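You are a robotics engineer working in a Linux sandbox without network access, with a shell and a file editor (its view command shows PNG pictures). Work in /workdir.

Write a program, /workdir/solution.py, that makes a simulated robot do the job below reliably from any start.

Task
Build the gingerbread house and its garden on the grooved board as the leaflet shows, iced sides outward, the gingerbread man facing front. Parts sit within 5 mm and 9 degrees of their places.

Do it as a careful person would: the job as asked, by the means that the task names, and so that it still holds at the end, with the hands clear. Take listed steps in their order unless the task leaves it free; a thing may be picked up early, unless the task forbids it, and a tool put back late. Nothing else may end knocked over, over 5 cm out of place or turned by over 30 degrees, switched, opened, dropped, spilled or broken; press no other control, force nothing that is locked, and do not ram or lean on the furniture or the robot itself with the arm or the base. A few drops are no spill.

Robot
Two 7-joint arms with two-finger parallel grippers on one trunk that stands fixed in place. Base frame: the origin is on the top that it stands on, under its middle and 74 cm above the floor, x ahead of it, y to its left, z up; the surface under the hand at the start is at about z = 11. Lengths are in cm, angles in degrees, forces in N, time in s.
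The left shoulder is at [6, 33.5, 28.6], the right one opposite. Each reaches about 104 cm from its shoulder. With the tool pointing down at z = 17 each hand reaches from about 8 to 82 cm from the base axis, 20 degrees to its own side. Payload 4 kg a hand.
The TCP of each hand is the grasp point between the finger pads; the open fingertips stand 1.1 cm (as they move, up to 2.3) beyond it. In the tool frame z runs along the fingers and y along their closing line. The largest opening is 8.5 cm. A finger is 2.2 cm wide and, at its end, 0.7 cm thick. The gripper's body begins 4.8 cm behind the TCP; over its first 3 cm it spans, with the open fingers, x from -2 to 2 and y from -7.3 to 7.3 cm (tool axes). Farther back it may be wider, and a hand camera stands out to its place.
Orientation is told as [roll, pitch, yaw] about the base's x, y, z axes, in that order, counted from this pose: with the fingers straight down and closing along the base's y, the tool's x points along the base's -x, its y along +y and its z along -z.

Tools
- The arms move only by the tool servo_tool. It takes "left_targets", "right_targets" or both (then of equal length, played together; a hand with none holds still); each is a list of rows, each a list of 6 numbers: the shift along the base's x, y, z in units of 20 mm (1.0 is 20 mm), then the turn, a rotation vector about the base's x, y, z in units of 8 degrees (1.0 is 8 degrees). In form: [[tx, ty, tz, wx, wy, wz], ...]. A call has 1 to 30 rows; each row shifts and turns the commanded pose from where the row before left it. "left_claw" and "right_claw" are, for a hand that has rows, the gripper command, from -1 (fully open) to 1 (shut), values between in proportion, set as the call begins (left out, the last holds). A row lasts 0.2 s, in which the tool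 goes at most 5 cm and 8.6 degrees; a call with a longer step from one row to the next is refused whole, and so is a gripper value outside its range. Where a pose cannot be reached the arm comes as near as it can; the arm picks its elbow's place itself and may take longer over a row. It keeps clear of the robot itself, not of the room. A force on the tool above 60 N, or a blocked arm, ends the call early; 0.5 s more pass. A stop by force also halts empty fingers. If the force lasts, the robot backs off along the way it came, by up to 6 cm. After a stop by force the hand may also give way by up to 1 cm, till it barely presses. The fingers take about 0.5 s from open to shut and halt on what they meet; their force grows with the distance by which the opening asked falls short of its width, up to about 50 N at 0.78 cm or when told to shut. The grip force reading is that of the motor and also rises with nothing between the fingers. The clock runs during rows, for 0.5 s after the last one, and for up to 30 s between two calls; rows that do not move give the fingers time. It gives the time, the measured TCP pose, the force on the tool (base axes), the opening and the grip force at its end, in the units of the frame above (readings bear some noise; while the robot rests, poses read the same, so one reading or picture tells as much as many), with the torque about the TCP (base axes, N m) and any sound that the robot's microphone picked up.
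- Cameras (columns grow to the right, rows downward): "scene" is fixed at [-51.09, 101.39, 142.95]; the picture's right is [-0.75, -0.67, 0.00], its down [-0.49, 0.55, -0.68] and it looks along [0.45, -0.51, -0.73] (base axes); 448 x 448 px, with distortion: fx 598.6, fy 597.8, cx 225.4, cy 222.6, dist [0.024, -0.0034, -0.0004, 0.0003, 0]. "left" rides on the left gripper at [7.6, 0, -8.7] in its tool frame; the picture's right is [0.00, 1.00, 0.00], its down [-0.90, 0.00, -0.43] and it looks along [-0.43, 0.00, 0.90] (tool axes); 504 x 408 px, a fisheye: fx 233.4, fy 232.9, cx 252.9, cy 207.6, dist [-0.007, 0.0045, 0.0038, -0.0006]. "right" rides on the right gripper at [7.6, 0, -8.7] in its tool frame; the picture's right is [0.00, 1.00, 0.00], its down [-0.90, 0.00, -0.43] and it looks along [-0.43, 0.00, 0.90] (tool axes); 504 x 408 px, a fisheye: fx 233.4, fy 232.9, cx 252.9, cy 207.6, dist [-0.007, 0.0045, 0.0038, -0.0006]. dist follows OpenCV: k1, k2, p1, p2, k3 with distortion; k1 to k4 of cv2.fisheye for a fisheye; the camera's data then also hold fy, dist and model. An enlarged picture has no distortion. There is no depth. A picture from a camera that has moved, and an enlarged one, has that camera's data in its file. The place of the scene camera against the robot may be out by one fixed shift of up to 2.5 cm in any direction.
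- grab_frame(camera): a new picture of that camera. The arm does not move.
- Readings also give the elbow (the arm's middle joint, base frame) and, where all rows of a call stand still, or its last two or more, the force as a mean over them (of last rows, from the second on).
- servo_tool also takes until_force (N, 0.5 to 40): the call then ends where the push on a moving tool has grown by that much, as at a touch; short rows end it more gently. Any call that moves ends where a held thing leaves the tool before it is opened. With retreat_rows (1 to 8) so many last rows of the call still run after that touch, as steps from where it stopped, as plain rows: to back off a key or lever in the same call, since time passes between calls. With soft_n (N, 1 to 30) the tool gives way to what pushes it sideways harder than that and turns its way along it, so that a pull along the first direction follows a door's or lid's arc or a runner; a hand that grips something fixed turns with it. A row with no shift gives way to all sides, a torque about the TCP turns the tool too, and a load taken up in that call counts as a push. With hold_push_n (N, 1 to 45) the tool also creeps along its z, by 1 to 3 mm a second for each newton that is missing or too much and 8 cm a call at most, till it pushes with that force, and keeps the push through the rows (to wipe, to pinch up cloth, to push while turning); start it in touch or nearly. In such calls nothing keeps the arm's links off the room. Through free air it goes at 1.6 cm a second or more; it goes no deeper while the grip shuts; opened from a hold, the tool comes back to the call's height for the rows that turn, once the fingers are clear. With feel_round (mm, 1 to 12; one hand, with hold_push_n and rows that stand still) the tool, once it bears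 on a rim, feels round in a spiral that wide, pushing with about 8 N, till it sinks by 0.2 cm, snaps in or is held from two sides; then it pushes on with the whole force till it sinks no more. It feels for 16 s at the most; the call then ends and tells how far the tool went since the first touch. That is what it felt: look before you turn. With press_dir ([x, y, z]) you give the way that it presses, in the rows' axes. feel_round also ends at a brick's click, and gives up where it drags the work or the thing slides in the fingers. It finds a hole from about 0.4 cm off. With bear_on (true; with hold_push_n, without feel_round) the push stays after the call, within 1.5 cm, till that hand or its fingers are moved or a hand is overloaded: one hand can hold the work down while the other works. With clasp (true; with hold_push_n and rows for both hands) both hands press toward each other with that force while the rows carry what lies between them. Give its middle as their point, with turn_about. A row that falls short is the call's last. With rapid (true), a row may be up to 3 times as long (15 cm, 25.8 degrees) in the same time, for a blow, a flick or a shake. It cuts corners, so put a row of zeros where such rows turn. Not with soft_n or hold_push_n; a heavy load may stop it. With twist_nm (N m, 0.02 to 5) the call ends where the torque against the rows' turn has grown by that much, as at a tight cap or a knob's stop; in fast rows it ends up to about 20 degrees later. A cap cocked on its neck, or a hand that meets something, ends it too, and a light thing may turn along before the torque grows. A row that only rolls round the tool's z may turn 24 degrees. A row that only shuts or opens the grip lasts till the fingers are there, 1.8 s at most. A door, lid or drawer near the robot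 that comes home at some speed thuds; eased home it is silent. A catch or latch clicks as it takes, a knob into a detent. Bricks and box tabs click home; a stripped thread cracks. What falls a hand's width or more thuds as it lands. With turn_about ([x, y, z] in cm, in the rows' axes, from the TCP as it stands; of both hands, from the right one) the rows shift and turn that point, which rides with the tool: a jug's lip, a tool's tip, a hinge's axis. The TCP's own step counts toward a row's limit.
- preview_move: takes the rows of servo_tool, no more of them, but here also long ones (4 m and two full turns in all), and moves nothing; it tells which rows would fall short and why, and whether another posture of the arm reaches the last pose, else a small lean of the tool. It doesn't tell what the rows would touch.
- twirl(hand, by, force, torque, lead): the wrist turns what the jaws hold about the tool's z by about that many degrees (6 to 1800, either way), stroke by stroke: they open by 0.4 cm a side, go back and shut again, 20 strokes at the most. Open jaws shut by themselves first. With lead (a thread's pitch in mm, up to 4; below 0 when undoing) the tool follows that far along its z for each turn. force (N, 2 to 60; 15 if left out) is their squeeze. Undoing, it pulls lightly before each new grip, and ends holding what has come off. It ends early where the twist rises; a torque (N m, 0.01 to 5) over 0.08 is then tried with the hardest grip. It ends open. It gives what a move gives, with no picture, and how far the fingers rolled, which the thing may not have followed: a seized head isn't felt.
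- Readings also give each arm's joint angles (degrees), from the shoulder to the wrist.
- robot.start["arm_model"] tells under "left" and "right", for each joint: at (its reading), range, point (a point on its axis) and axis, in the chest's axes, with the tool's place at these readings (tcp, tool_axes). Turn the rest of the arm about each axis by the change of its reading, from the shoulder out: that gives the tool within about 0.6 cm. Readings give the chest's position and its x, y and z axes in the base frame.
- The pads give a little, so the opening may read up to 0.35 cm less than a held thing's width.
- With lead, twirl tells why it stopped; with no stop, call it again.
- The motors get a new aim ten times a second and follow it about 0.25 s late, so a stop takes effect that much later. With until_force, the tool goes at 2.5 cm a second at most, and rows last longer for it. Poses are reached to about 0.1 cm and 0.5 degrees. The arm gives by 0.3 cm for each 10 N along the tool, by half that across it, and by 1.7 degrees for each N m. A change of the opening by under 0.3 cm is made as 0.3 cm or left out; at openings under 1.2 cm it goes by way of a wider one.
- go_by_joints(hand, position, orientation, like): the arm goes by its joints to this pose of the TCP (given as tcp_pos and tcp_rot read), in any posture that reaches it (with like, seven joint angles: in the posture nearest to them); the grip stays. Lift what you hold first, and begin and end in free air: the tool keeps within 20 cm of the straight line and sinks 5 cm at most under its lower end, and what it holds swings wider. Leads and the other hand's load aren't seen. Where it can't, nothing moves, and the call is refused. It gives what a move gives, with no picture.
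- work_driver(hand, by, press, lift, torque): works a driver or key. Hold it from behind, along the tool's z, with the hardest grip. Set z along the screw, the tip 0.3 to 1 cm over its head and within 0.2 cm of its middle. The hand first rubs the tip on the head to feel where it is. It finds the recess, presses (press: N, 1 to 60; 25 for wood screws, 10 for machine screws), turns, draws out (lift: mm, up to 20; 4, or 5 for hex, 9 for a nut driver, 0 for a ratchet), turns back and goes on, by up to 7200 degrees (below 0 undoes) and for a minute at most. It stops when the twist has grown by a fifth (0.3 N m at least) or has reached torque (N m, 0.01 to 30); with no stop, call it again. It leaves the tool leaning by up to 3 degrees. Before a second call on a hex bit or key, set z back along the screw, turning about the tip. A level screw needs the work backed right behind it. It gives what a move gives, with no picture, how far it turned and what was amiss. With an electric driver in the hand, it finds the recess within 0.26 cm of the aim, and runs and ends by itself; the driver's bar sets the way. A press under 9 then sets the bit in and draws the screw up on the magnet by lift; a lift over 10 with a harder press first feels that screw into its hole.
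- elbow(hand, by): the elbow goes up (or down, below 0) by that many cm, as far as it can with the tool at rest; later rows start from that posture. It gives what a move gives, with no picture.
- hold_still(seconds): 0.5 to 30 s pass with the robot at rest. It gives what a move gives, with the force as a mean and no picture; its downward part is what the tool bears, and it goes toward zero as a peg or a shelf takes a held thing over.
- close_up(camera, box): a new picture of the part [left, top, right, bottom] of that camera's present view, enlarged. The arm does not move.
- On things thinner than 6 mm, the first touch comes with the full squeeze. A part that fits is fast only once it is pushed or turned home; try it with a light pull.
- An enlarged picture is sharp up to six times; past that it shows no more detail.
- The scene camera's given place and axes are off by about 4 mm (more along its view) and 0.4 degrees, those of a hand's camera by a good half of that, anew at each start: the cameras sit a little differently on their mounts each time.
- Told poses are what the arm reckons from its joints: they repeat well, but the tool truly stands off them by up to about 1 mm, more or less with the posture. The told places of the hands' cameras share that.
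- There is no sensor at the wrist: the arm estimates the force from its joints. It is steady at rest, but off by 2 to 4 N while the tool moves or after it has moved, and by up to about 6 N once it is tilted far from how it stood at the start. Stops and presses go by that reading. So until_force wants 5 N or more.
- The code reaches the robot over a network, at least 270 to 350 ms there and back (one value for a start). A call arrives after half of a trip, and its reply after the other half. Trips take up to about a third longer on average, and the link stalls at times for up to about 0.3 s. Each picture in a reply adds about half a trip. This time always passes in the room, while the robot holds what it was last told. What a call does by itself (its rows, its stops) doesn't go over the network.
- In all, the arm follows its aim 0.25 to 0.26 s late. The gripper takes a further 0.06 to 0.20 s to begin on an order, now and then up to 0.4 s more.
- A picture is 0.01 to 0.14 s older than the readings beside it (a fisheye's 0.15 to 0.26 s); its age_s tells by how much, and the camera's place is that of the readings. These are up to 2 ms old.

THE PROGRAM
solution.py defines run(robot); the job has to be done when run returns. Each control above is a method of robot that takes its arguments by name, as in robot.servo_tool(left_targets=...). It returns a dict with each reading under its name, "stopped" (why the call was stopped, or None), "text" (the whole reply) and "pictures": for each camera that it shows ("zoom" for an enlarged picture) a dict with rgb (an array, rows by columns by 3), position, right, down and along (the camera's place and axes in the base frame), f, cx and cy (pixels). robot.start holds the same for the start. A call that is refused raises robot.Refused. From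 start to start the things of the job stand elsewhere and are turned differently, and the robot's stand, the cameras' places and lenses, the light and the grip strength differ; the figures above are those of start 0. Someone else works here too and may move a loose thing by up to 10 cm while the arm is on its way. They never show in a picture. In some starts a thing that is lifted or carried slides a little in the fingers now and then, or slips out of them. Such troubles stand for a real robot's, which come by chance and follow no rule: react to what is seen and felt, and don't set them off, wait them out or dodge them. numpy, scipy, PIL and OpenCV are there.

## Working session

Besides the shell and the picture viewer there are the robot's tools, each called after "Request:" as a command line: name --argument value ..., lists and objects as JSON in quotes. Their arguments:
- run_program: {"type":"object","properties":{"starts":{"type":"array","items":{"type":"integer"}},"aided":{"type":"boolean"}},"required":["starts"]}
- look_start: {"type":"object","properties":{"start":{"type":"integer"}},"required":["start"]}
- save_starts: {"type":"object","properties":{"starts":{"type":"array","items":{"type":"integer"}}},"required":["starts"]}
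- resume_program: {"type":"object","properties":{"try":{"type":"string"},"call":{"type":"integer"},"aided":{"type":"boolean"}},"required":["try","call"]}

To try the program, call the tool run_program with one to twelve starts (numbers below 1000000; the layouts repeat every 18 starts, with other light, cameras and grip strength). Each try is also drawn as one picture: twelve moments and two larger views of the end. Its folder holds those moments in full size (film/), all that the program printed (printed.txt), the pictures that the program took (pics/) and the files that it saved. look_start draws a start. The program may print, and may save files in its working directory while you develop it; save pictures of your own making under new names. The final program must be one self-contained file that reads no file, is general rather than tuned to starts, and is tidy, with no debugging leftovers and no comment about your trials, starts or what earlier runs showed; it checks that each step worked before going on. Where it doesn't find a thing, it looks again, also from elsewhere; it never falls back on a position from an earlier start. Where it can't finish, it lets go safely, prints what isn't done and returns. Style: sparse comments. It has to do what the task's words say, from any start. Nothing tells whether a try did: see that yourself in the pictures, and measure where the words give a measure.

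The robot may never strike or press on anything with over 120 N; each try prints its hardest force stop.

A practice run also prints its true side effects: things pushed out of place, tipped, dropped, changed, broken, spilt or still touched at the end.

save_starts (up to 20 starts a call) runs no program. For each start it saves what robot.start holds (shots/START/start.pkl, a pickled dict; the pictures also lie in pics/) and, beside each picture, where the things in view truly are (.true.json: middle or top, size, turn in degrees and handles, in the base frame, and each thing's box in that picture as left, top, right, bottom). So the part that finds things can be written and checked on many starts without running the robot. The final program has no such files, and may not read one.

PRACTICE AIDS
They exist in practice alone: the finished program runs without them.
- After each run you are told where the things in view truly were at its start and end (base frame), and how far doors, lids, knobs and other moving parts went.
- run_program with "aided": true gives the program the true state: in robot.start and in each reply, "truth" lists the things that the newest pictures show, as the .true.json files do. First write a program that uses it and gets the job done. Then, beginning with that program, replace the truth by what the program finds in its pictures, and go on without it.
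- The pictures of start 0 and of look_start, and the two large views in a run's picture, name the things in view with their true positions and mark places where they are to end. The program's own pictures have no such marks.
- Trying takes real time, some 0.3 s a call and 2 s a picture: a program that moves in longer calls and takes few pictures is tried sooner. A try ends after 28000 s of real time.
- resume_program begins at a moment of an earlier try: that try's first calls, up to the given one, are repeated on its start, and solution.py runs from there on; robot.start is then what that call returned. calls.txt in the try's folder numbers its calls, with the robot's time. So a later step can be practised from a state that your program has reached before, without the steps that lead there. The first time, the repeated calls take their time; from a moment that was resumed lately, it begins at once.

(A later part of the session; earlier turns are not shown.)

```bash
cd /workdir; ls; ls src dev; wc -l src/* dev/wrap.py; cat dev/mk.sh; cat dev/wrap.py
```

```text
__pycache__
dev
pics
runs
shots
solution.py
src
start0
dev:
a.png
b.png
base.py
c.png
core.py
f.sh
kin.py
layouts.json
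lg.py
m_left0.png
m_left1.png
m_right0.png
m_right1.png
m_scene0.png
m_scene1.png
mk.sh
mont.py
old013
rect.py
replay.py
scenes.pkl
survey.py
t1.py
t10.py
t2.py
t3.py
t4.py
t5.py
t6.py
t7.py
t8.py
t9.py
u1.py
u2.py
u3.py
u4.py
u5.py
u6.py
u7.py
u8.py
v1.py
v2.py
v3.py
v4.py
vw.py
w1.py
w2.py
w3.py
w4.py
w5.py
wrap.py
x1.py
x2.py
x3.py
x4.py
x5.py
x6.py

src:
m0_geom.py
m1_shapes.py
m2_vision.py
m3_arm.py
m4_scene.py
m5_plan.py
m6_job.py
  115 src/m0_geom.py
  228 src/m1_shapes.py
  198 src/m2_vision.py
  182 src/m3_arm.py
  121 src/m4_scene.py
  306 src/m5_plan.py
  329 src/m6_job.py
   62 dev/wrap.py
 1541 total
#!/bin/bash
cd /workdir; cat src/m*.py dev/wrap.py > solution.py; [ -n "$1" ] && echo "$1" >> solution.py; python3 -m py_compile solution.py && echo built; date


# ================= development wrapper
import pickle as _pk, time as _tm, traceback as _tb
LIMIT = 99
_log, _notes, _snaps, _B = [], [], [], [None]
class _Done(Exception): pass
class _Rec:
    def __init__(s, robot): s._r, s.start, s.Refused = robot, robot.start, robot.Refused
    def __getattr__(s, name):
        def call(**k):
            try: r = getattr(s._r, name)(**k)
            except s._r.Refused as e:
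                _log.append((name, k, dict(refused=str(e)))); raise
            q = dict(r); q['pictures'] = {c: {a: b for a, b in p.items() if a != 'rgb'} for c, p in r.get('pictures', {}).items()}
            _log.append((name, k, q)); return r
        return call
def _f(v, n=2): return '(' + ' '.join(f'{x:.{n}f}' for x in np.ravel(v)) + ')'
def _d(a, b):
    d = difference(a, b); return _f(d[:3]) + _f(np.degrees(d[3:]), 1)
def _truth(shape, pose):
    for n, k, r in _log[::-1]:
        if r.get('truth'):
            c = carry(pose, shape.middle); t = min(r['truth'], key=lambda t: np.linalg.norm(c - t['centre']))
            return f" T {t['name'][:9]}{_f(_B[0].scene.board[:3,:3].T @ (t['centre'] - c), 2)} y{wrap(t['yaw']-heading(pose)):.0f} t{t['tilt']}" if np.linalg.norm(c - t['centre']) < 3 else ''
    return ''
def _force(h): return _f(next(r for n, k, r in _log[::-1] if h + '_wrist_force' in r)[h + '_wrist_force'], 1)
def report(tag, *a):
    b = _B[0]; rig = b.rig; s = ''
    if tag == 'plan':
        p = a[0]; s = f"== {p.part.kind} {p.hand} g{_f(p.grasp.pose[:3,3],1)} z{_f(p.grasp.pose[:3,2])} at {_f(p.part.pose[:2,3],0)} to {_f((inverse(b.scene.board)@p.target)[:2,3],1)} j{_f(rig.joints[p.hand],0)}"
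    elif tag == 'again': s = _d(a[1], a[0].pose) + _truth(a[0].shape, a[0].pose)
    elif tag == 'grip': s = f"{rig.opening[a[0]]:.2f} {rig.squeeze[a[0]]:.1f}N F{_force(a[0])}"
    elif tag == 'register': s = f"{a[0]} {a[2].found}/{a[2].expected} {_d(b.scene.board, a[2].pose)}"
    elif tag in ('inspect', 'hover', 'seated', 'released', 'verify'):
        p, views, seen, ref = a[:4]
        s = f"{seen.found}/{seen.expected} {_d(ref, seen.pose)} sd{_f(np.sqrt(np.diag(seen.covariance))[:3])}{_truth(p.part.shape, seen.pose)} g{rig.opening[p.hand]:.2f}/{rig.squeeze[p.hand]:.1f}"
    elif tag in ('steer', 'lowered'):
        p, goal, held = a; s = _d(goal @ held, rig.tools[p.hand] @ held) + f" F{_force(p.hand)} {rig.stopped or ''}"
    else: s = ' '.join(map(str, a))
    t = next((r['time_s'] for n, k, r in _log[::-1] if 'time_s' in r), 0)
    _notes.append(f'{len(_log)} {t:.0f}s {tag} {s}')
    if HOOK: HOOK(tag, *a)
HOOK = None
_init, _fetch, _run = Builder.__init__, Builder.fetch, run
def _init2(s, robot): _B[0] = s; _init(s, robot)
def _fetch2(s, kind):
    sc = s.scene
    if sum(p.place is not None for p in sc.parts) >= LIMIT: raise _Done()
    _snaps.append(dict(call=len(_log), board=sc.board, leaflet=sc.leaflet, racks=dict(sc.racks), mounts=s.rig.mounts, kind=kind,
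        parts=[(p.kind, p.pose, p.rack, None if p.place is None else [x is p.place for x in PLACES[p.kind]].index(True)) for p in sc.parts]))
    return _fetch(s, kind)
Builder.__init__, Builder.fetch = _init2, _fetch2
def run(robot):
    try: _run(_Rec(robot))
    except _Done: pass
    except Exception: print(_tb.format_exc()[-700:])
    finally:
        print('placed', sum(p.place is not None for p in _B[0].scene.parts))
        if type(robot).__name__ != 'Replay':
            _pk.dump(dict(log=_log, snaps=_snaps, start={k: ({c: {a: b for a, b in p.items() if a != 'rgb'} for c, p in v.items()} if k == 'pictures' else v) for k, v in robot.start.items()}), open('log.pkl', 'wb'))
            open('notes.txt', 'w').write('\n'.join(_notes) + '\n')
```

```bash
cd /workdir; cat src/m0* src/m1*
```

```text
"""Builds the gingerbread house and its garden. Lengths are in cm, poses are 4x4 matrices."""
import itertools
from collections import Counter, namedtuple
from contextlib import suppress
from functools import cache, cached_property

import cv2
import numpy as np
from scipy.optimize import least_squares
from scipy.spatial.transform import Rotation

HANDS = ("left", "right")
OTHER = {"left": "right", "right": "left"}
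SIDE = {"left": 1.0, "right": -1.0}


class Trouble(Exception):
    """A step did not work."""


# ---------------------------------------------------------------- geometry

def rodrigues(vector):
    return cv2.Rodrigues(np.asarray(vector, float))[0]


def rotvec(matrix):
    sine = np.array([matrix[2, 1] - matrix[1, 2], matrix[0, 2] - matrix[2, 0], matrix[1, 0] - matrix[0, 1]]) / 2
    size, cosine = np.linalg.norm(sine), (np.trace(matrix[:3, :3]) - 1) / 2
    if cosine < -0.99:
        return Rotation.from_matrix(matrix[:3, :3]).as_rotvec()
    return sine * np.arctan2(size, cosine) / max(size, 1e-15)


def frame(rotation, position):
    pose = np.eye(4)
    pose[:3, :3], pose[:3, 3] = rotation, position
    return pose


def shift(x=0.0, y=0.0, z=0.0):
    return frame(np.eye(3), (x, y, z))


def turn(axis, degrees):
    return frame(rodrigues(np.eye(3)["xyz".index(axis)] * np.radians(degrees)), 0.0)


def nudge(six):
    return frame(rodrigues(six[3:]), six[:3])


def inverse(pose):
    return frame(pose[:3, :3].T, -pose[:3, :3].T @ pose[:3, 3])


def carry(pose, points):
    return np.asarray(points, float) @ pose[:3, :3].T + pose[:3, 3]


def difference(a, b):
    """Shift and turn from pose a to pose b, in a's axes."""
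    step = inverse(a) @ b
    return np.r_[step[:3, 3], rotvec(step)]


def stride(a, b):
    """Shift and turn from pose a to pose b, in the base's axes."""
    return np.r_[b[:3, 3] - a[:3, 3], rotvec(b[:3, :3] @ a[:3, :3].T)]


def blend(a, b, fraction):
    step = stride(a, b) * fraction
    return frame(rodrigues(step[3:]) @ a[:3, :3], a[:3, 3] + step[:3])


def lifted(pose, z):
    return shift(z=max(0.0, z - pose[2, 3])) @ pose


def unit(vectors):
    return vectors / (np.linalg.norm(vectors, axis=-1, keepdims=True) + 1e-12)


def heading(pose):
    return np.degrees(np.arctan2(pose[1, 0], pose[0, 0]))


def level(pose, z=0.0):
    return shift(pose[0, 3], pose[1, 3], z) @ turn("z", heading(pose))


def wrap(degrees):
    return (degrees + 180.0) % 360.0 - 180.0


def rectangle(x0, x1, y0, y1):
    return [(x0, y0), (x1, y0), (x1, y1), (x0, y1)]


def circle(radius, x=0.0, y=0.0, corners=20):
    angles = np.arange(corners) * 2 * np.pi / corners
    return np.c_[x + radius * np.cos(angles), y + radius * np.sin(angles)]


def mirrored(half):
    return list(half) + [(-x, y) for x, y in reversed(half) if x]


def spread(a, b, spacing, inset=0.0):
    length = np.linalg.norm(b - a)
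    inset = min(inset, 0.45 * length)
    count = max(1, round((length - 2 * inset) / spacing))
    along = inset + (np.arange(count) + 0.5) / count * (length - 2 * inset)
    return a + along[:, None] * (b - a) / length


# ---------------------------------------------------------------- shapes

FLAT, UPRIGHT, SIDEWAYS = np.eye(4), turn("x", 90), turn("z", 90) @ turn("x", 90)


def prism(ring, low, high, place):
    """The two ends, the side normals and the axis of a prism."""
    ring = np.array(ring, float)
    if cv2.contourArea(np.float32(ring), True) < 0:
        ring = ring[::-1]
    lower, upper = (carry(place, np.c_[ring, np.full(len(ring), z)]) for z in (low, high))
    return lower, upper, unit(np.cross(np.roll(lower, -1, 0) - lower, place[:3, 2])), place[:3, 2]


def edges(prisms):
    for lower, upper, sides, axis in prisms:
        for i in range(len(lower)):
            yield lower[i - 1], lower[i], sides[i - 1], -axis
            yield upper[i - 1], upper[i], sides[i - 1], axis
            if np.cross(sides[i - 1], sides[i]) @ axis > 0:
                yield lower[i], upper[i], sides[i - 1], sides[i]


def faces(prisms):
    """Polygons that cover the prisms, with sides short enough to bend in a fisheye."""
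    for lower, upper, _, _ in prisms:
        for ring in (lower, upper, *np.stack([lower, np.roll(lower, -1, 0), np.roll(upper, -1, 0), upper], 1)):
            yield np.concatenate([np.linspace(a, b, 1 + int(np.linalg.norm(b - a) / 2.5), endpoint=False)
                                  for a, b in zip(ring, np.roll(ring, -1, 0))])


class Shape:
    """A solid made of prisms, each given as (ring, low, high, placement). The first one has the colour."""

    def __init__(self, parts, colour="biscuit"):
        self.parts, self.colour = parts, colour
        self.prisms = [prism(*part) for part in parts]
        self.corners = np.concatenate([np.r_[lower, upper] for lower, upper, _, _ in self.prisms])
        self.middle = (self.corners.min(0) + self.corners.max(0)) / 2
        self.radius = np.linalg.norm(self.corners - self.middle, axis=1).max()
        self.marks = self.corners

    def miss(self, a, b):
        """How far the solid's points are apart at most between two poses."""
        return np.linalg.norm(carry(a, self.marks) - carry(b, self.marks), axis=1).max()

    @cached_property
    def faces(self):
        return list(faces(self.prisms))

    @property
    def cover(self):
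        """The faces that can hide its own outline."""
        return self.faces

    @cached_property
    def cloud(self):
        points = np.concatenate([self.corners] + [spread(a, b, 0.7) for a, b, _, _ in edges(self.prisms)])
        return points[np.unique(np.round(points / 0.25), axis=0, return_index=True)[1]]

    @cached_property
    def planes(self):
        hulls = [prism(cv2.convexHull(np.float32(ring))[:, 0], *rest) for ring, *rest in self.parts]
        normals = [np.r_[sides, [-axis, axis]] for _, _, sides, axis in hulls]
        anchors = np.concatenate([np.r_[lower, lower[:1], upper[:1]] for lower, upper, _, _ in hulls])
        starts = np.cumsum([0] + [len(n) for n in normals[:-1]])
        normals = np.concatenate(normals)
        return normals.T, (normals * anchors).sum(1), starts

    def gap(self, points):
        """A lower bound of the points' distance from the convex hulls of the prisms."""
        normals, offsets, starts = self.planes
        near = points[((points > self.corners.min(0) - 2) & (points < self.corners.max(0) + 2)).all(1)]
        return np.maximum.reduceat(near @ normals - offsets, starts, axis=1).min(initial=2.0)

    @cached_property
    def samples(self):
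        return np.array([np.r_[p, unit(b - a), first, second] for a, b, first, second in edges(self.prisms[:1])
                         for p in spread(a, b, 0.25, 0.15)])

    def outline(self, eye):
        """Points, directions and outward normals of the edges that are in silhouette from eye."""
        points, along, first, second = np.split(self.samples, 4, axis=1)
        sight = eye - points
        keep = ((first * sight).sum(1) > 0) != ((second * sight).sum(1) > 0)
        return points[keep], along[keep], (first + second)[keep]


class Slab(Shape):
    """A flat block, known by the rims of its top and of the holes in it."""
    cover = ()

    def __init__(self, ring, height, colour, holes=(), islands=()):
        super().__init__([(ring, 0.0, height, FLAT)], colour)
        rims = []
        for rings, sign, spacing in (([ring], 1, 0.4), (islands, 1, 0.35), (holes, -1, 0.3)):
            for _, top, sides, _ in (prism(each, 0.0, height, FLAT) for each in rings):
                for a, b, side in zip(top, np.roll(top, -1, 0), sides):
                    rims += [np.r_[p, unit(b - a), sign * side] for p in spread(a, b, spacing, 0.2)]
        self.rims = np.array(rims)

    def outline(self, eye):
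        return np.split(self.rims, 3, axis=1)


class Post(Shape):
    """A stick with red bands and a red head, which is given as (radius, height) pairs."""

    def __init__(self, stem, bands, head):
        widest = max(head)[0]
        super().__init__([(circle(0.9 * widest, corners=10), head[1][1], head[-2][1], FLAT),
                          (circle(stem, corners=8), 0.0, head[-1][1], FLAT)], "red")
        self.stem, self.bands, self.marks = stem, bands, np.outer([0.0, head[-1][1]], [0.0, 0.0, 1.0])
        self.head = np.concatenate([np.c_[circle(r, corners=36), np.full(36, z)] for r, z in head])

    @cached_property
    def cover(self):
        return list(faces(self.prisms[:1]))

    def outline(self, eye):
        up, sight = np.array([0.0, 0.0, 1.0]), unit(eye - self.head.mean(0))
        side = unit(np.cross(up, sight))
        near = np.cross(side, up)
        rows = [np.r_[self.head[np.argmax(self.head @ outward)], np.cross(outward, sight), outward]
                for outward in circle(1.0) @ [side, np.cross(sight, side)]]
        for (low, high), sign in itertools.product(self.bands, (-1, 1)):
            rows += [np.r_[sign * self.stem * side + z * up, up, sign * side] for z in np.linspace(low, high, 5)[1:4]]
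            rows.append(np.r_[self.stem * near + (high if sign > 0 else low) * up, side, sign * up])
        return np.split(np.array(rows), 3, axis=1)


THICK, GROOVE, TOP, SEAT = 0.7, 0.76, 1.8, 0.6
WIDEST, TIP = 8.5, 2.35


def plate(half_outline):
    """x runs along a plate and z up from its foot; its iced side looks toward -y."""
    return Shape([(mirrored(half_outline), -THICK / 2, THICK / 2, UPRIGHT)])


def slot(x, y, length, width=GROOVE):
    return rectangle(x - length / 2, x + length / 2, y - width / 2, y + width / 2)


def box(x0, x1, y0, y1, z0, z1):
    return rectangle(x0, x1, y0, y1), z0, z1, FLAT


def rod(radius, low, high):
    return circle(radius, corners=12), low, high, FLAT


BOARD = Slab(
    slot(0, 0, 29, 25), TOP, "white",
    holes=[slot(0, 4.5, 11.06, 12.04), slot(-2.2, -3.39, GROOVE, 2.86), slot(4.2, -6.0, 3.46)]
    + [ring for s in (-1, 1)
       for ring in (slot(s * 10.6, -4.8, 3.06), slot(s * 8.5, -10.8, 7.26), circle(0.5, s * 2.7, -10.8, 10))],
    islands=[slot(0, 4.5, 9.54, 10.52)])
RACK = Shape([box(-9.95, 9.95, -17.45, 2.45, 0.0, 1.6)])
LEAFLET = Shape([([(0.0, 0.0), (18.5, 0.0), (18.5, 26.8), (17.6, 26.8)], -21.2, 21.2, SIDEWAYS)])
MAST = Shape([rod(5.1, 0.0, 6.0), box(-10.0, 7.5, -3.2, 3.2, 6.0, 13.0), rod(2.5, 13.0, 60.0)])
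COLUMN = Shape([rod(4.9, 0.0, 20.0), rod(7.2, 20.0, 34.0)])
SURROUNDINGS = Shape([box(-40.0, 40.0, -72.0, -62.0, 0.0, 70.0)])
UPPER_ARM = Shape([rod(5.5, 0.0, 42.0)])

TIERS = [(3.1, 0.0), (1.68, 2.37), (2.49, 2.37), (1.27, 4.57), (1.9, 4.57)]
EAVES = [(5.5, 0.0), (5.5, 5.07), (7.03, 6.05), (7.75, 6.93), (7.32, 7.35), (6.85, 6.82), (0.0, 12.55)]
SHAPES = {
    "wall": plate([(5.25, 0.0), (5.25, 7.42)]),
    "plain gable": plate(EAVES),
    "doorway gable": plate([(0.0, 5.48), (0.68, 5.48), (1.38, 4.74), (1.38, 0.0)] + EAVES),
    "door": plate([(1.4, 0.0), (1.4, 4.45), (0.7, 5.3)]),
    "lower tree": plate([(1.5, 0.0), (1.5, 1.3)] + [(x, z + 1.3) for x, z in TIERS]
                        + [(0.75, 7.8), (0.39, 7.6), (0.39, 4.87)]),
    "upper tree": plate([(0.39, 3.53), (0.39, 0.33), (0.62, 0.0)] + TIERS + [(0.0, 8.05)]),
    "fence": plate([(3.6, 0.0), (3.6, 3.3), (2.88, 4.2), (2.16, 3.3), (1.44, 4.2), (0.72, 3.3), (0.0, 4.2)]),
    "man": plate([(1.7, 0.0), (1.7, 1.25), (1.05, 3.8), (2.0, 3.9), (2.3, 4.4), (2.0, 4.9), (0.6, 5.2),
                  (1.0, 5.7), (1.0, 6.45), (0.5, 7.0)]),
    "roof": Shape([box(-4.35, 4.35, -7.5, 7.5, 0.0, THICK), rod(1.05, THICK, 2.3)]),
    "chimney": Shape([(mirrored([(0.0, 1.4), (1.7, 0.0), (1.9, 0.0), (1.9, 4.05)]), -1.3, 1.3, UPRIGHT),
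                      box(-2.0, 2.0, -1.4, 1.4, 4.05, 4.5)]),
    "post": Post(0.45, [(1.4, 1.8), (2.2, 2.6), (3.0, 3.4)],
                 [(0.5, 4.0), (0.75, 4.4), (0.84, 4.8), (0.84, 5.4), (0.75, 5.8), (0.55, 6.15), (0.25, 6.3)]),
}
TOPS = {
    "rack": Slab(slot(0, -7.5, 19.9, 19.9), 1.6, "biscuit"),
    "leaflet": Slab(slot(0, 8.5, 42.0, 17.0), 0.2, "red"),
    "roof": Slab(slot(0, 0, 8.7, 15.0), THICK, "biscuit"),
    "chimney": Slab(slot(0, 0, 4.0, 2.8), 4.5, "white"),
    "post": Slab(circle(0.85, corners=12), 5.2, "red"),
}


def drawn_back(opening):
    """How far the fingertips are drawn back from where they are when shut."""
    return 1.2 * (opening / WIDEST) ** 2.7


@cache
def gripper(opening, whole=True):
    """The hand in the tool frame; without whole, only what its own camera sees of it."""
    half, back = opening / 2, drawn_back(opening)
    parts = [(mirrored([(1.6, -5.0), (4.3, -8.3), (4.3, -10.0)]), -1.85, 1.85, SIDEWAYS)]
    for side in (-1, 1):
        knuckle = [(half + 0.2, 1.45), (half + 1.5, 1.45), (half + 3.3, 2.1), (half + 3.7, 2.7), (half + 0.2, 3.3)]
        links = [(half + 3.7, 2.7 + back), (6.5 + 0.25 * half, 6.4 + 0.65 * half),
                 (6.2 + 0.2 * half, 7.3 + 0.6 * half), (3.0, 6.0 + 0.6 * half), (half + 0.2, 3.3 + back)]
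        for ring, lift, width in ((rectangle(half, half + 0.7, -TIP, 1.5), back, 1.1),
                                  (rectangle(half, half + 1.4, -1.7, 2.0), back, 0.8),
                                  (knuckle, back, 1.45), (links, 0.0, 1.85)):
            parts.append(([(side * y, -h - lift) for y, h in ring], -width, width, SIDEWAYS))
    if whole:
        parts += [rod(4.1, -31.0, -10.0), box(3.5, 9.9, -1.5, 1.5, -12.5, -8.4),
                  box(-5.7, -3.0, -1.6, 1.6, -12.5, -8.3), box(3.0, 8.2, -4.6, 4.6, -18.0, -13.2)]
    return Shape(parts)


def clearance(shape, pose, others):
    """The least gap between a shape and others, which are (shape, pose) pairs; 2 cm counts as free."""
    least, middle = 2.0, carry(pose, shape.middle)
    for other, place in others:
        if np.linalg.norm(carry(place, other.middle) - middle) < shape.radius + other.radius + least:
            relative = inverse(pose) @ place
            least = min(least, shape.gap(carry(relative, other.cloud)),
                        other.gap(carry(inverse(relative), shape.cloud)))
    return least
```

```bash
cd /workdir; cat src/m2* src/m3*
```

```text
# ---------------------------------------------------------------- vision

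MOUNT = shift(7.57, 0.0, -8.73) @ turn("y", -25.49) @ turn("z", 90)

COLOURS = {
    "white": lambda r, g, b: np.minimum(np.minimum(r, g), b),
    "biscuit": lambda r, g, b: (2 * r - g - b) / (r + g + b + 0.12),
    "red": lambda r, g, b: (r - 2 * g + b) / (r + g + b + 0.12),
}


class View:
    """A picture with its lens and the place of its camera."""

    def __init__(self, picture, mount=MOUNT):
        axes = np.transpose([picture[key] for key in ("right", "down", "along")])
        self.tool = frame(Rotation.from_matrix(axes).as_matrix(), picture["position"]) @ inverse(MOUNT)
        self.pose = self.tool @ mount
        self.rgb = np.float32(picture["rgb"]) / 255
        self.size = np.array(self.rgb.shape[1::-1])
        self.focal = np.array([picture["f"], picture.get("fy", picture["f"])])
        self.centre = np.array([picture["cx"], picture["cy"]]) - 0.5
        self.fisheye = picture["dist"] if picture.get("model") == "fisheye" else None
        self.rim = np.full(self.rgb.shape[:2], self.fisheye is not None, np.uint8)
        cv2.circle(self.rim, self.centre.astype(int).tolist(), self.size[0] // 2 - 8, 0, -1)
        self.hidden, self.own, self.layers = self.rim, [], {}

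    def project(self, points):
        local = (points - self.pose[:3, 3]) @ self.pose[:3, :3]
        if self.fisheye is None:
            return local[..., :2] / np.maximum(local[..., 2:], 0.5) * self.focal + self.centre
        radius = np.linalg.norm(local[..., :2], axis=-1, keepdims=True) + 1e-9
        angle = np.arctan2(radius, local[..., 2:])
        bent = angle * np.polyval([*self.fisheye[::-1], 1.0], np.minimum(angle, 1.3) ** 2)
        return local[..., :2] / radius * bent * self.focal + self.centre

    def scale(self, points):
        """Pixels to the centimetre at the points."""
        return self.focal[0] / np.linalg.norm(points - self.pose[:3, 3], axis=-1)

    def layer(self, colour):
        if colour not in self.layers:
            self.layers[colour] = COLOURS[colour](*cv2.split(cv2.GaussianBlur(self.rgb, (0, 0), 0.8)))
        return self.layers[colour]

    def paint(self, polygons, pose):
        mask = np.zeros_like(self.rim)
        points = carry(pose, np.concatenate(polygons))
        ahead = (points - self.pose[:3, 3]) @ self.pose[:3, 2] > 1.0
        pixels = np.round(np.clip(self.project(points), -4000, 4000) * 8).astype(np.int32)
        ends = np.cumsum([len(polygon) for polygon in polygons])
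        for first, last in zip([0, *ends], ends):
            if ahead[first:last].any():
                cv2.fillPoly(mask, [pixels[first:last][ahead[first:last]]], 1, shift=3)
        return mask

    def hide(self, solids, margin=3):
        """Leaves out the robot and the solids, which are (shape, pose) pairs, from now on."""
        mask = self.rim.copy()
        for shape, pose in [*self.own, *solids]:
            mask |= self.paint(shape.faces, pose)
        self.hidden = cv2.dilate(mask, np.ones((2 * margin + 1, 2 * margin + 1), np.uint8))
        return self

    def free(self, pixels):
        x, y = np.round(np.clip(pixels, 0, self.size - 1)).astype(int).T
        return ((pixels > 3) & (pixels < self.size - 4)).all(-1) & (self.hidden[y, x] == 0).T


def sample(image, pixels):
    pixels = np.float32(pixels)
    return cv2.remap(image, pixels[..., 0], pixels[..., 1], cv2.INTER_LINEAR, borderMode=cv2.BORDER_REPLICATE)


def visible_outline(view, shape, pose, floor=-1.0):
    """Outline points above the floor, in the shape's frame, that the view can show, with pixels and normals."""
    points, along, outward = shape.outline(carry(inverse(pose), view.pose[:3, 3]))
    pixels = view.project(carry(pose, points))
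    tangent = unit(view.project(carry(pose, points + 0.01 * along)) - pixels)
    normal = np.c_[-tangent[:, 1], tangent[:, 0]]
    normal *= np.sign(((view.project(carry(pose, points + 0.01 * outward)) - pixels) * normal).sum(1))[:, None]
    keep = view.free(pixels) & (points[:, 2] > floor)
    if keep.any() and shape.cover:
        keep &= sample(view.paint(shape.cover, pose), (pixels + 2.5 * normal)[None])[0] == 0
    return points[keep], pixels[keep], normal[keep]


def edge_offsets(image, pixels, normal, reach):
    """How far along each normal the image falls most steeply, and by how much."""
    steps = np.arange(-np.ceil(reach) - 2, np.ceil(reach) + 2.1, 0.5)
    profile = sample(image, pixels[:, None] + steps[None, :, None] * normal[:, None])
    fall, steps = profile[:, :-6] - profile[:, 6:], steps[3:-3]
    best = np.argmax(fall * np.exp(-0.35 * (steps / reach) ** 2), axis=1)
    rows, inner = np.arange(len(best)), np.clip(best, 1, len(steps) - 2)
    before, peak, after = (fall[rows, inner + k] for k in (-1, 0, 1))
    fraction = np.clip(0.5 * (before - after) / np.minimum(before - 2 * peak + after, -1e-6), -1.5, 1.5)
    return steps[inner] + 0.5 * fraction, np.where(best == inner, peak, 0.0)


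Fit = namedtuple("Fit", "pose expected found share covariance")


def fit(shape, pose, views, doubt, reaches, axes=np.eye(4), prior=None, floor=-1.0):
    """Fits the shape's outline to the views' edges, which are sought within each of the reaches in turn.

    doubt is that of the prior pose, in cm and degrees along the axes, which are a pose in the shape's frame.
    Blur makes edges swell, so each view's swell is fitted too.
    """
    def moved(six):
        return pose @ axes @ nudge(six) @ inverse(axes)

    prior = pose if prior is None else prior
    stiffness = 1.0 / np.r_[doubt[:3], np.radians(doubt[3:]), np.full(len(views), 0.3)]
    swell = np.zeros(len(views))
    for reach in reaches:
        matches = []
        for index, view in enumerate(views):
            points, pixels, normal = visible_outline(view, shape, pose, floor)
            if len(points):
                width = max(2.0, reach * view.scale(carry(pose, shape.middle)))
                offset, contrast = edge_offsets(view.layer(shape.colour), pixels, normal, width)
                weight = np.clip((contrast - 0.04) / 0.1, 0.0, 1.0)
                matches.append((index, points, normal, (pixels * normal).sum(1) + offset, weight, width))
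        for _ in range(4):
            rows, errors = [np.diag(stiffness)], [-stiffness * np.r_[difference(prior @ axes, pose @ axes), swell]]
            probes = [pose] + [moved(1e-4 * axis) for axis in np.eye(6)]
            expected = found = 0
            for index, points, normal, goal, weight, width in matches:
                values = (views[index].project(np.array([carry(probe, points) for probe in probes])) * normal).sum(2)
                error = goal - values[0] - swell[index]
                trust = np.sqrt(weight) / (1 + (error / max(0.8, 0.3 * width)) ** 2) / 1.5
                slopes = np.c_[(values[1:] - values[0]).T / 1e-4, np.eye(len(views))[[index] * len(points)]]
                rows.append(slopes * trust[:, None])
                errors.append(error * trust)
                expected += len(points)
                found += int(((np.abs(error) < max(1.2, 0.6 * width)) & (weight > 0.3)).sum())
            system = np.vstack(rows)
            covariance = np.linalg.inv(system.T @ system)
            step = covariance @ system.T @ np.concatenate(errors)
            pose, swell = moved(step[:6]), swell + step[6:]
    return Fit(pose, expected, found, found / max(expected, 1), covariance[:6, :6])


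def search(slab, views, region, yaws, count=1, cell=0.4):
    """The best level poses for the slab's top in a region (x0, x1, y0, y1), as (contrast, pose) pairs."""
    border = np.ceil(slab.radius + np.abs(slab.middle[:2]).max())
    xs, ys = (np.arange(low - border, high + border, cell) for low, high in np.reshape(region, (2, 2)))
    grid = np.stack(np.meshgrid(xs, ys, slab.rims[0, 2], indexing="ij"), -1)[:, :, 0]
    total, weight = np.zeros((2, *grid.shape[:2]), np.float32)
    for view in views:
        pixels = view.project(grid)
        share = view.free(pixels) * view.scale(grid) ** 2
        total += share * sample(view.layer(slab.colour), pixels)
        weight += share
    seen = np.float32(weight > 0)
    image = total / np.maximum(weight, 1e-6)
    half = int(border / cell)
    scores = []
    for yaw in yaws:
        means = []
        for depth in (-0.55, 0.45):
            cells = np.round(carry(turn("z", yaw), slab.rims[:, :3] + depth * slab.rims[:, 6:]) / cell).astype(int)
            kernel = np.zeros((2 * half + 1, 2 * half + 1), np.float32)
            np.add.at(kernel, (cells[:, 0] + half, cells[:, 1] + half), 1 / len(cells))
            means.append([cv2.filter2D(layer, -1, kernel)[half:-half, half:-half] for layer in (image, seen)])
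        (inside, inner), (outside, outer) = means
        contrast = inside / np.maximum(inner, 1e-3) - outside / np.maximum(outer, 1e-3)
        scores.append(contrast * np.clip(2 * np.minimum(inner, outer) - 0.6, 0.0, 1.0))
    best, which = np.max(scores, axis=0), np.argmax(scores, axis=0)
    found = []
    for _ in range(count):
        i, j = np.unravel_index(np.argmax(best), best.shape)
        found.append((best[i, j], shift(xs[i + half], ys[j + half]) @ turn("z", yaws[which[i, j]])))
        cv2.circle(best, (int(j), int(i)), int(0.7 * slab.radius / cell), -1.0, -1)
    return found


def calibrate(views, board):
    """The cameras' true mounts and the board's pose, from each hand's views of the board."""
    sightings = []
    for index, hand in enumerate(HANDS):
        for view in views[hand]:
            seen = fit(BOARD, board, [view], [1, 1, 1, 1, 1, 2], [1.0, 0.6, 0.4, 0.25, 0.2])
            if seen.found > 100 and seen.share > 0.6:
                noise = seen.covariance + np.diag(np.repeat([0.04, 0.0015], 3) ** 2)
                weights = np.linalg.inv(np.linalg.cholesky(noise))
                sightings.append((index, view.tool, inverse(view.pose) @ seen.pose, weights))
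    doubt = np.r_[np.tile(np.repeat([0.2, 0.005], 3), 2), 2.0, 2.0, 0.03, 0.0007, 0.0007, 0.1]

    def errors(x):
        *mounts, place = (base @ nudge(six) for base, six in zip((MOUNT, MOUNT, board), x.reshape(3, 6)))
        return np.concatenate([weights @ difference(place, tool @ mounts[index] @ seen)
                               for index, tool, seen, weights in sightings] + [x / doubt])

    solution = least_squares(errors, np.zeros(18), x_scale=doubt).x.reshape(3, 6)
    return {hand: MOUNT @ nudge(six) for hand, six in zip(HANDS, solution)}, level(board @ nudge(solution[2]))


# ---------------------------------------------------------------- arms

DOWN = turn("y", 180)
BALL_RADII = np.array([5.0, 7.5, 7.5, 6.0] + [6.0] * 8)


def hand_at(position, yaw, lean=0.0):
    """A tool pose with the fingers down, then leaned so that its camera looks farther out."""
    return shift(*position) @ turn("z", yaw) @ turn("y", -lean) @ DOWN


def paced(keys, pace=1.0):
    """Poses a row apart along the keys, easing in and out."""
    steps = [stride(a, b) for a, b in zip(keys, keys[1:])]
    lengths = [max(np.linalg.norm(s[:3]) / 4.6, np.degrees(np.linalg.norm(s[3:])) / 8.0, 1e-6) for s in steps]
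    marks = np.r_[0.0, np.cumsum(lengths)] / pace
    shares = np.ones(int(np.ceil(marks[-1] + 0.999)))
    shares[[0, -1]] = 0.5
    places = np.interp(np.cumsum(shares) / shares.sum() * marks[-1], marks, np.arange(len(keys)))
    starts = np.minimum(places.astype(int), len(keys) - 2)
    return [blend(keys[i], keys[i + 1], place - i) for i, place in zip(starts, places)]


class Arm:
    """The kinematics of one arm, with joint angles in degrees."""

    def __init__(self, hand, start):
        model = start["arm_model"][hand]
        chest = frame(np.transpose(start["chest axes"]), start["chest position"])
        self.side, self.at, self.limits = SIDE[hand], np.array(model["at"]), np.array(model["range"])
        self.points = carry(chest, model["point"])
        self.axes = unit(np.array(model["axis"]) @ chest[:3, :3].T)
        self.tool = chest @ frame(Rotation.from_matrix(np.transpose(model["tool_axes"])).as_matrix(), model["tcp"])
        self.shoulder = self.points[1]
        self.links = np.linalg.norm(np.diff([*self.points[1::2], self.tool[:3, 3]], axis=0), axis=1)

    def forward(self, joints):
        motion, points, axes = np.eye(4), np.empty((7, 3)), np.empty((7, 3))
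        for i, angle in enumerate(np.radians(joints - self.at)):
            points[i], axes[i] = carry(motion, self.points[i]), motion[:3, :3] @ self.axes[i]
            rotation = rodrigues(self.axes[i] * angle)
            motion = motion @ frame(rotation, self.points[i] - rotation @ self.points[i])
        return motion @ self.tool, points, axes

    def posture(self, tool):
        """Roughly the joint angles that reach the pose with the elbow at its highest."""
        upper, fore, hand = self.links
        x, y, z = tool[:3, 3] - hand * tool[:3, 2] - self.shoulder
        bend = np.arccos(np.clip((x * x + y * y + z * z - upper ** 2 - fore ** 2) / (2 * upper * fore), -1, 1))
        swing = np.arctan2(y, x)
        pitch = np.arctan2(np.hypot(x, y), z) - np.arctan2(fore * np.sin(bend), upper + fore * np.cos(bend))
        wrist = (rodrigues([0, 0, swing]) @ rodrigues([0, pitch + bend, 0])).T @ tool[:3, :3] * [-1, -1, 1]
        roll, flex = np.arctan2(wrist[1, 2], wrist[0, 2]), np.arccos(np.clip(wrist[2, 2], -1, 1))
        twist = np.arctan2(wrist[2, 1], -wrist[2, 0])
        return np.degrees([-self.side * swing, pitch, 0.0, bend, self.side * roll, flex, self.side * twist])

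    def slack(self, joints):
        """Degrees to the nearest joint limit, stretched elbow or straight wrist."""
        limits = np.minimum(joints - self.limits[:, 0], self.limits[:, 1] - joints).min()
        return min(limits, joints[3] - 15.0, abs(joints[5]) - 8.0)

    def toward(self, joints, goal):
        """The least change of the joints that reaches the goal, as the servo makes it."""
        for _ in range(2):
            tool, points, axes = self.forward(joints)
            jacobian = np.vstack([np.cross(axes, tool[:3, 3] - points).T, axes.T])
            joints = joints + np.degrees(np.linalg.lstsq(jacobian, stride(tool, goal), rcond=None)[0])
        return joints

    def follow(self, joints, poses):
        """The postures along the poses, or None if the arm can't get through them."""
        trail = [joints]
        for goal in poses:
            trail.append(self.toward(trail[-1], goal))
            if self.slack(trail[-1]) < min(3.0, self.slack(joints)) or np.abs(trail[-1] - trail[-2]).max() > 35.0:
                return None
        return trail

    def sweep(self, joints, goal):
        """Poses from a posture to the goal that go round the arm's own base and unwind the wrist."""
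        start, end = self.forward(joints)[0], self.toward(self.posture(goal), goal)
        poses = []
        for fraction in np.linspace(0.0, 1.0, 13)[1:-1]:
            poses.append(self.forward(joints + fraction * (end - joints))[0])
            poses[-1][2, 3] = start[2, 3] + fraction * (goal[2, 3] - start[2, 3])
        return poses + [goal]

    def links_in_view(self, joints):
        points = self.forward(joints)[1]
        along = unit(points[3] - points[1])
        across = unit(np.cross(along, [1.0, 0.0, 0.01]))
        upper_arm = frame(np.c_[across, np.cross(along, across), along], points[1])
        return [(COLUMN, shift(*self.points[0, :2])), (UPPER_ARM, upper_arm)]

    def balls(self, joints):
        """Centres of the balls that cover the hand, the forearm and the upper arm."""
        tool, points, _ = self.forward(joints)
        hand = carry(tool, [(0, 0, -1), (0, 0, -8), (4, 0, -14), (0, 0, -23)])
        return np.r_[hand, np.linspace(points[5], points[3], 4), np.linspace(points[3], points[1], 5)[1:]]


class Rig:
    """The robot, moved by poses. aims holds the poses that the hands were last told."""

    def __init__(self, robot):
        self.robot = robot
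        self.arms = {hand: Arm(hand, robot.start) for hand in HANDS}
        self.lenses = {hand: View(robot.start["pictures"][hand]) for hand in HANDS}
        self.mounts = dict.fromkeys(HANDS, MOUNT)
        self.read(robot.start)
        self.aims = dict(self.tools)

    def read(self, reply):
        self.stopped = reply["stopped"]
        self.joints, self.opening, self.squeeze, self.force = (
            {hand: np.array(reply[f"{hand}_{key}"]) for hand in HANDS}
            for key in ("joint angles", "opening", "gripper_force", "wrist_force"))
        self.tools = {
            hand: frame(Rotation.from_euler("xyz", reply[f"{hand}_tcp_rot"], degrees=True).as_matrix(),
                        reply[f"{hand}_tcp_pos"]) @ DOWN for hand in HANDS}

    def call(self, control, **arguments):
        try:
            self.read(getattr(self.robot, control)(**arguments))
        except self.robot.Refused as refusal:
            raise Trouble(f"a move was refused: {refusal}") from refusal

    def at(self, hand, goal):
        step = stride(self.tools[hand], goal)
        return np.linalg.norm(step[:3]) < 0.5 and np.degrees(np.linalg.norm(step[3:])) < 2.0

    def move(self, paths, openings=None, rest=0, **options):
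        """Plays the hands' poses together, a row each, and then rests for so many rows."""
        openings = openings or {}
        count = max(map(len, paths.values()), default=0) + rest
        rows = {}
        for hand in {*paths, *openings}:
            poses = [self.aims[hand], *paths.get(hand, [])]
            poses += poses[-1:] * (count + 1 - len(poses))
            rows[hand] = np.array([stride(a, b) for a, b in zip(poses, poses[1:])]) / np.repeat([2, np.radians(8)], 3)
        options.update({f"{hand}_claw": float(1 - 2 * min(gap, WIDEST) / WIDEST) for hand, gap in openings.items()})
        for chunk in np.array_split(np.arange(count), -(-count // 30)):
            self.call("servo_tool", **{f"{hand}_targets": rows[hand][chunk].round(5).tolist() for hand in rows},
                      **options)
            options = {key: value for key, value in options.items() if not key.endswith("claw")}
            if self.stopped:
                self.aims.update({hand: self.tools[hand] for hand in rows})
                return
        for hand, path in paths.items():
            if path:
                self.aims[hand] = blend(path[-1], self.tools[hand], 0.2 if self.at(hand, path[-1]) else 1.0)

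    def jump(self, hand, tool):
        """Goes to the pose by the joints, which also brings the elbow back to the top."""
        angles = Rotation.from_matrix((tool @ DOWN)[:3, :3]).as_euler("xyz", degrees=True)
        self.call("go_by_joints", hand=hand, position=tool[:3, 3].tolist(), orientation=angles.tolist(),
                  like=self.arms[hand].posture(tool).tolist())
        self.aims[hand] = self.tools[hand]

    def look(self, hand, points=None):
        """A picture of the hand's camera, enlarged to the points if they are given."""
        if points is None:
            picture = self.robot.grab_frame(camera=hand)["pictures"][hand]
        else:
            lens = self.lenses[hand]
            lens.pose = self.tools[hand] @ self.mounts[hand]
            pixels = lens.project(points)
            half = np.clip(np.ptp(pixels, axis=0).max() / 2 + 12, 42, 170)
            middle = np.clip((pixels.min(0) + pixels.max(0)) / 2, half, lens.size - half)
            window = np.r_[middle - half, middle + half].astype(int).tolist()
            picture = self.robot.close_up(camera=hand, box=window)["pictures"]["zoom"]
        view = View(picture, self.mounts[hand])
        self.tools[hand] = view.tool
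        view.own = self.body(hand)
        return view.hide([])

    def body(self, camera):
        """The solids of the robot that can come into that hand's pictures."""
        hands = [(gripper(round(float(self.opening[hand]), 1), hand != camera), self.tools[hand]) for hand in HANDS]
        return hands + [link for hand in HANDS for link in self.arms[hand].links_in_view(self.joints[hand])]
```

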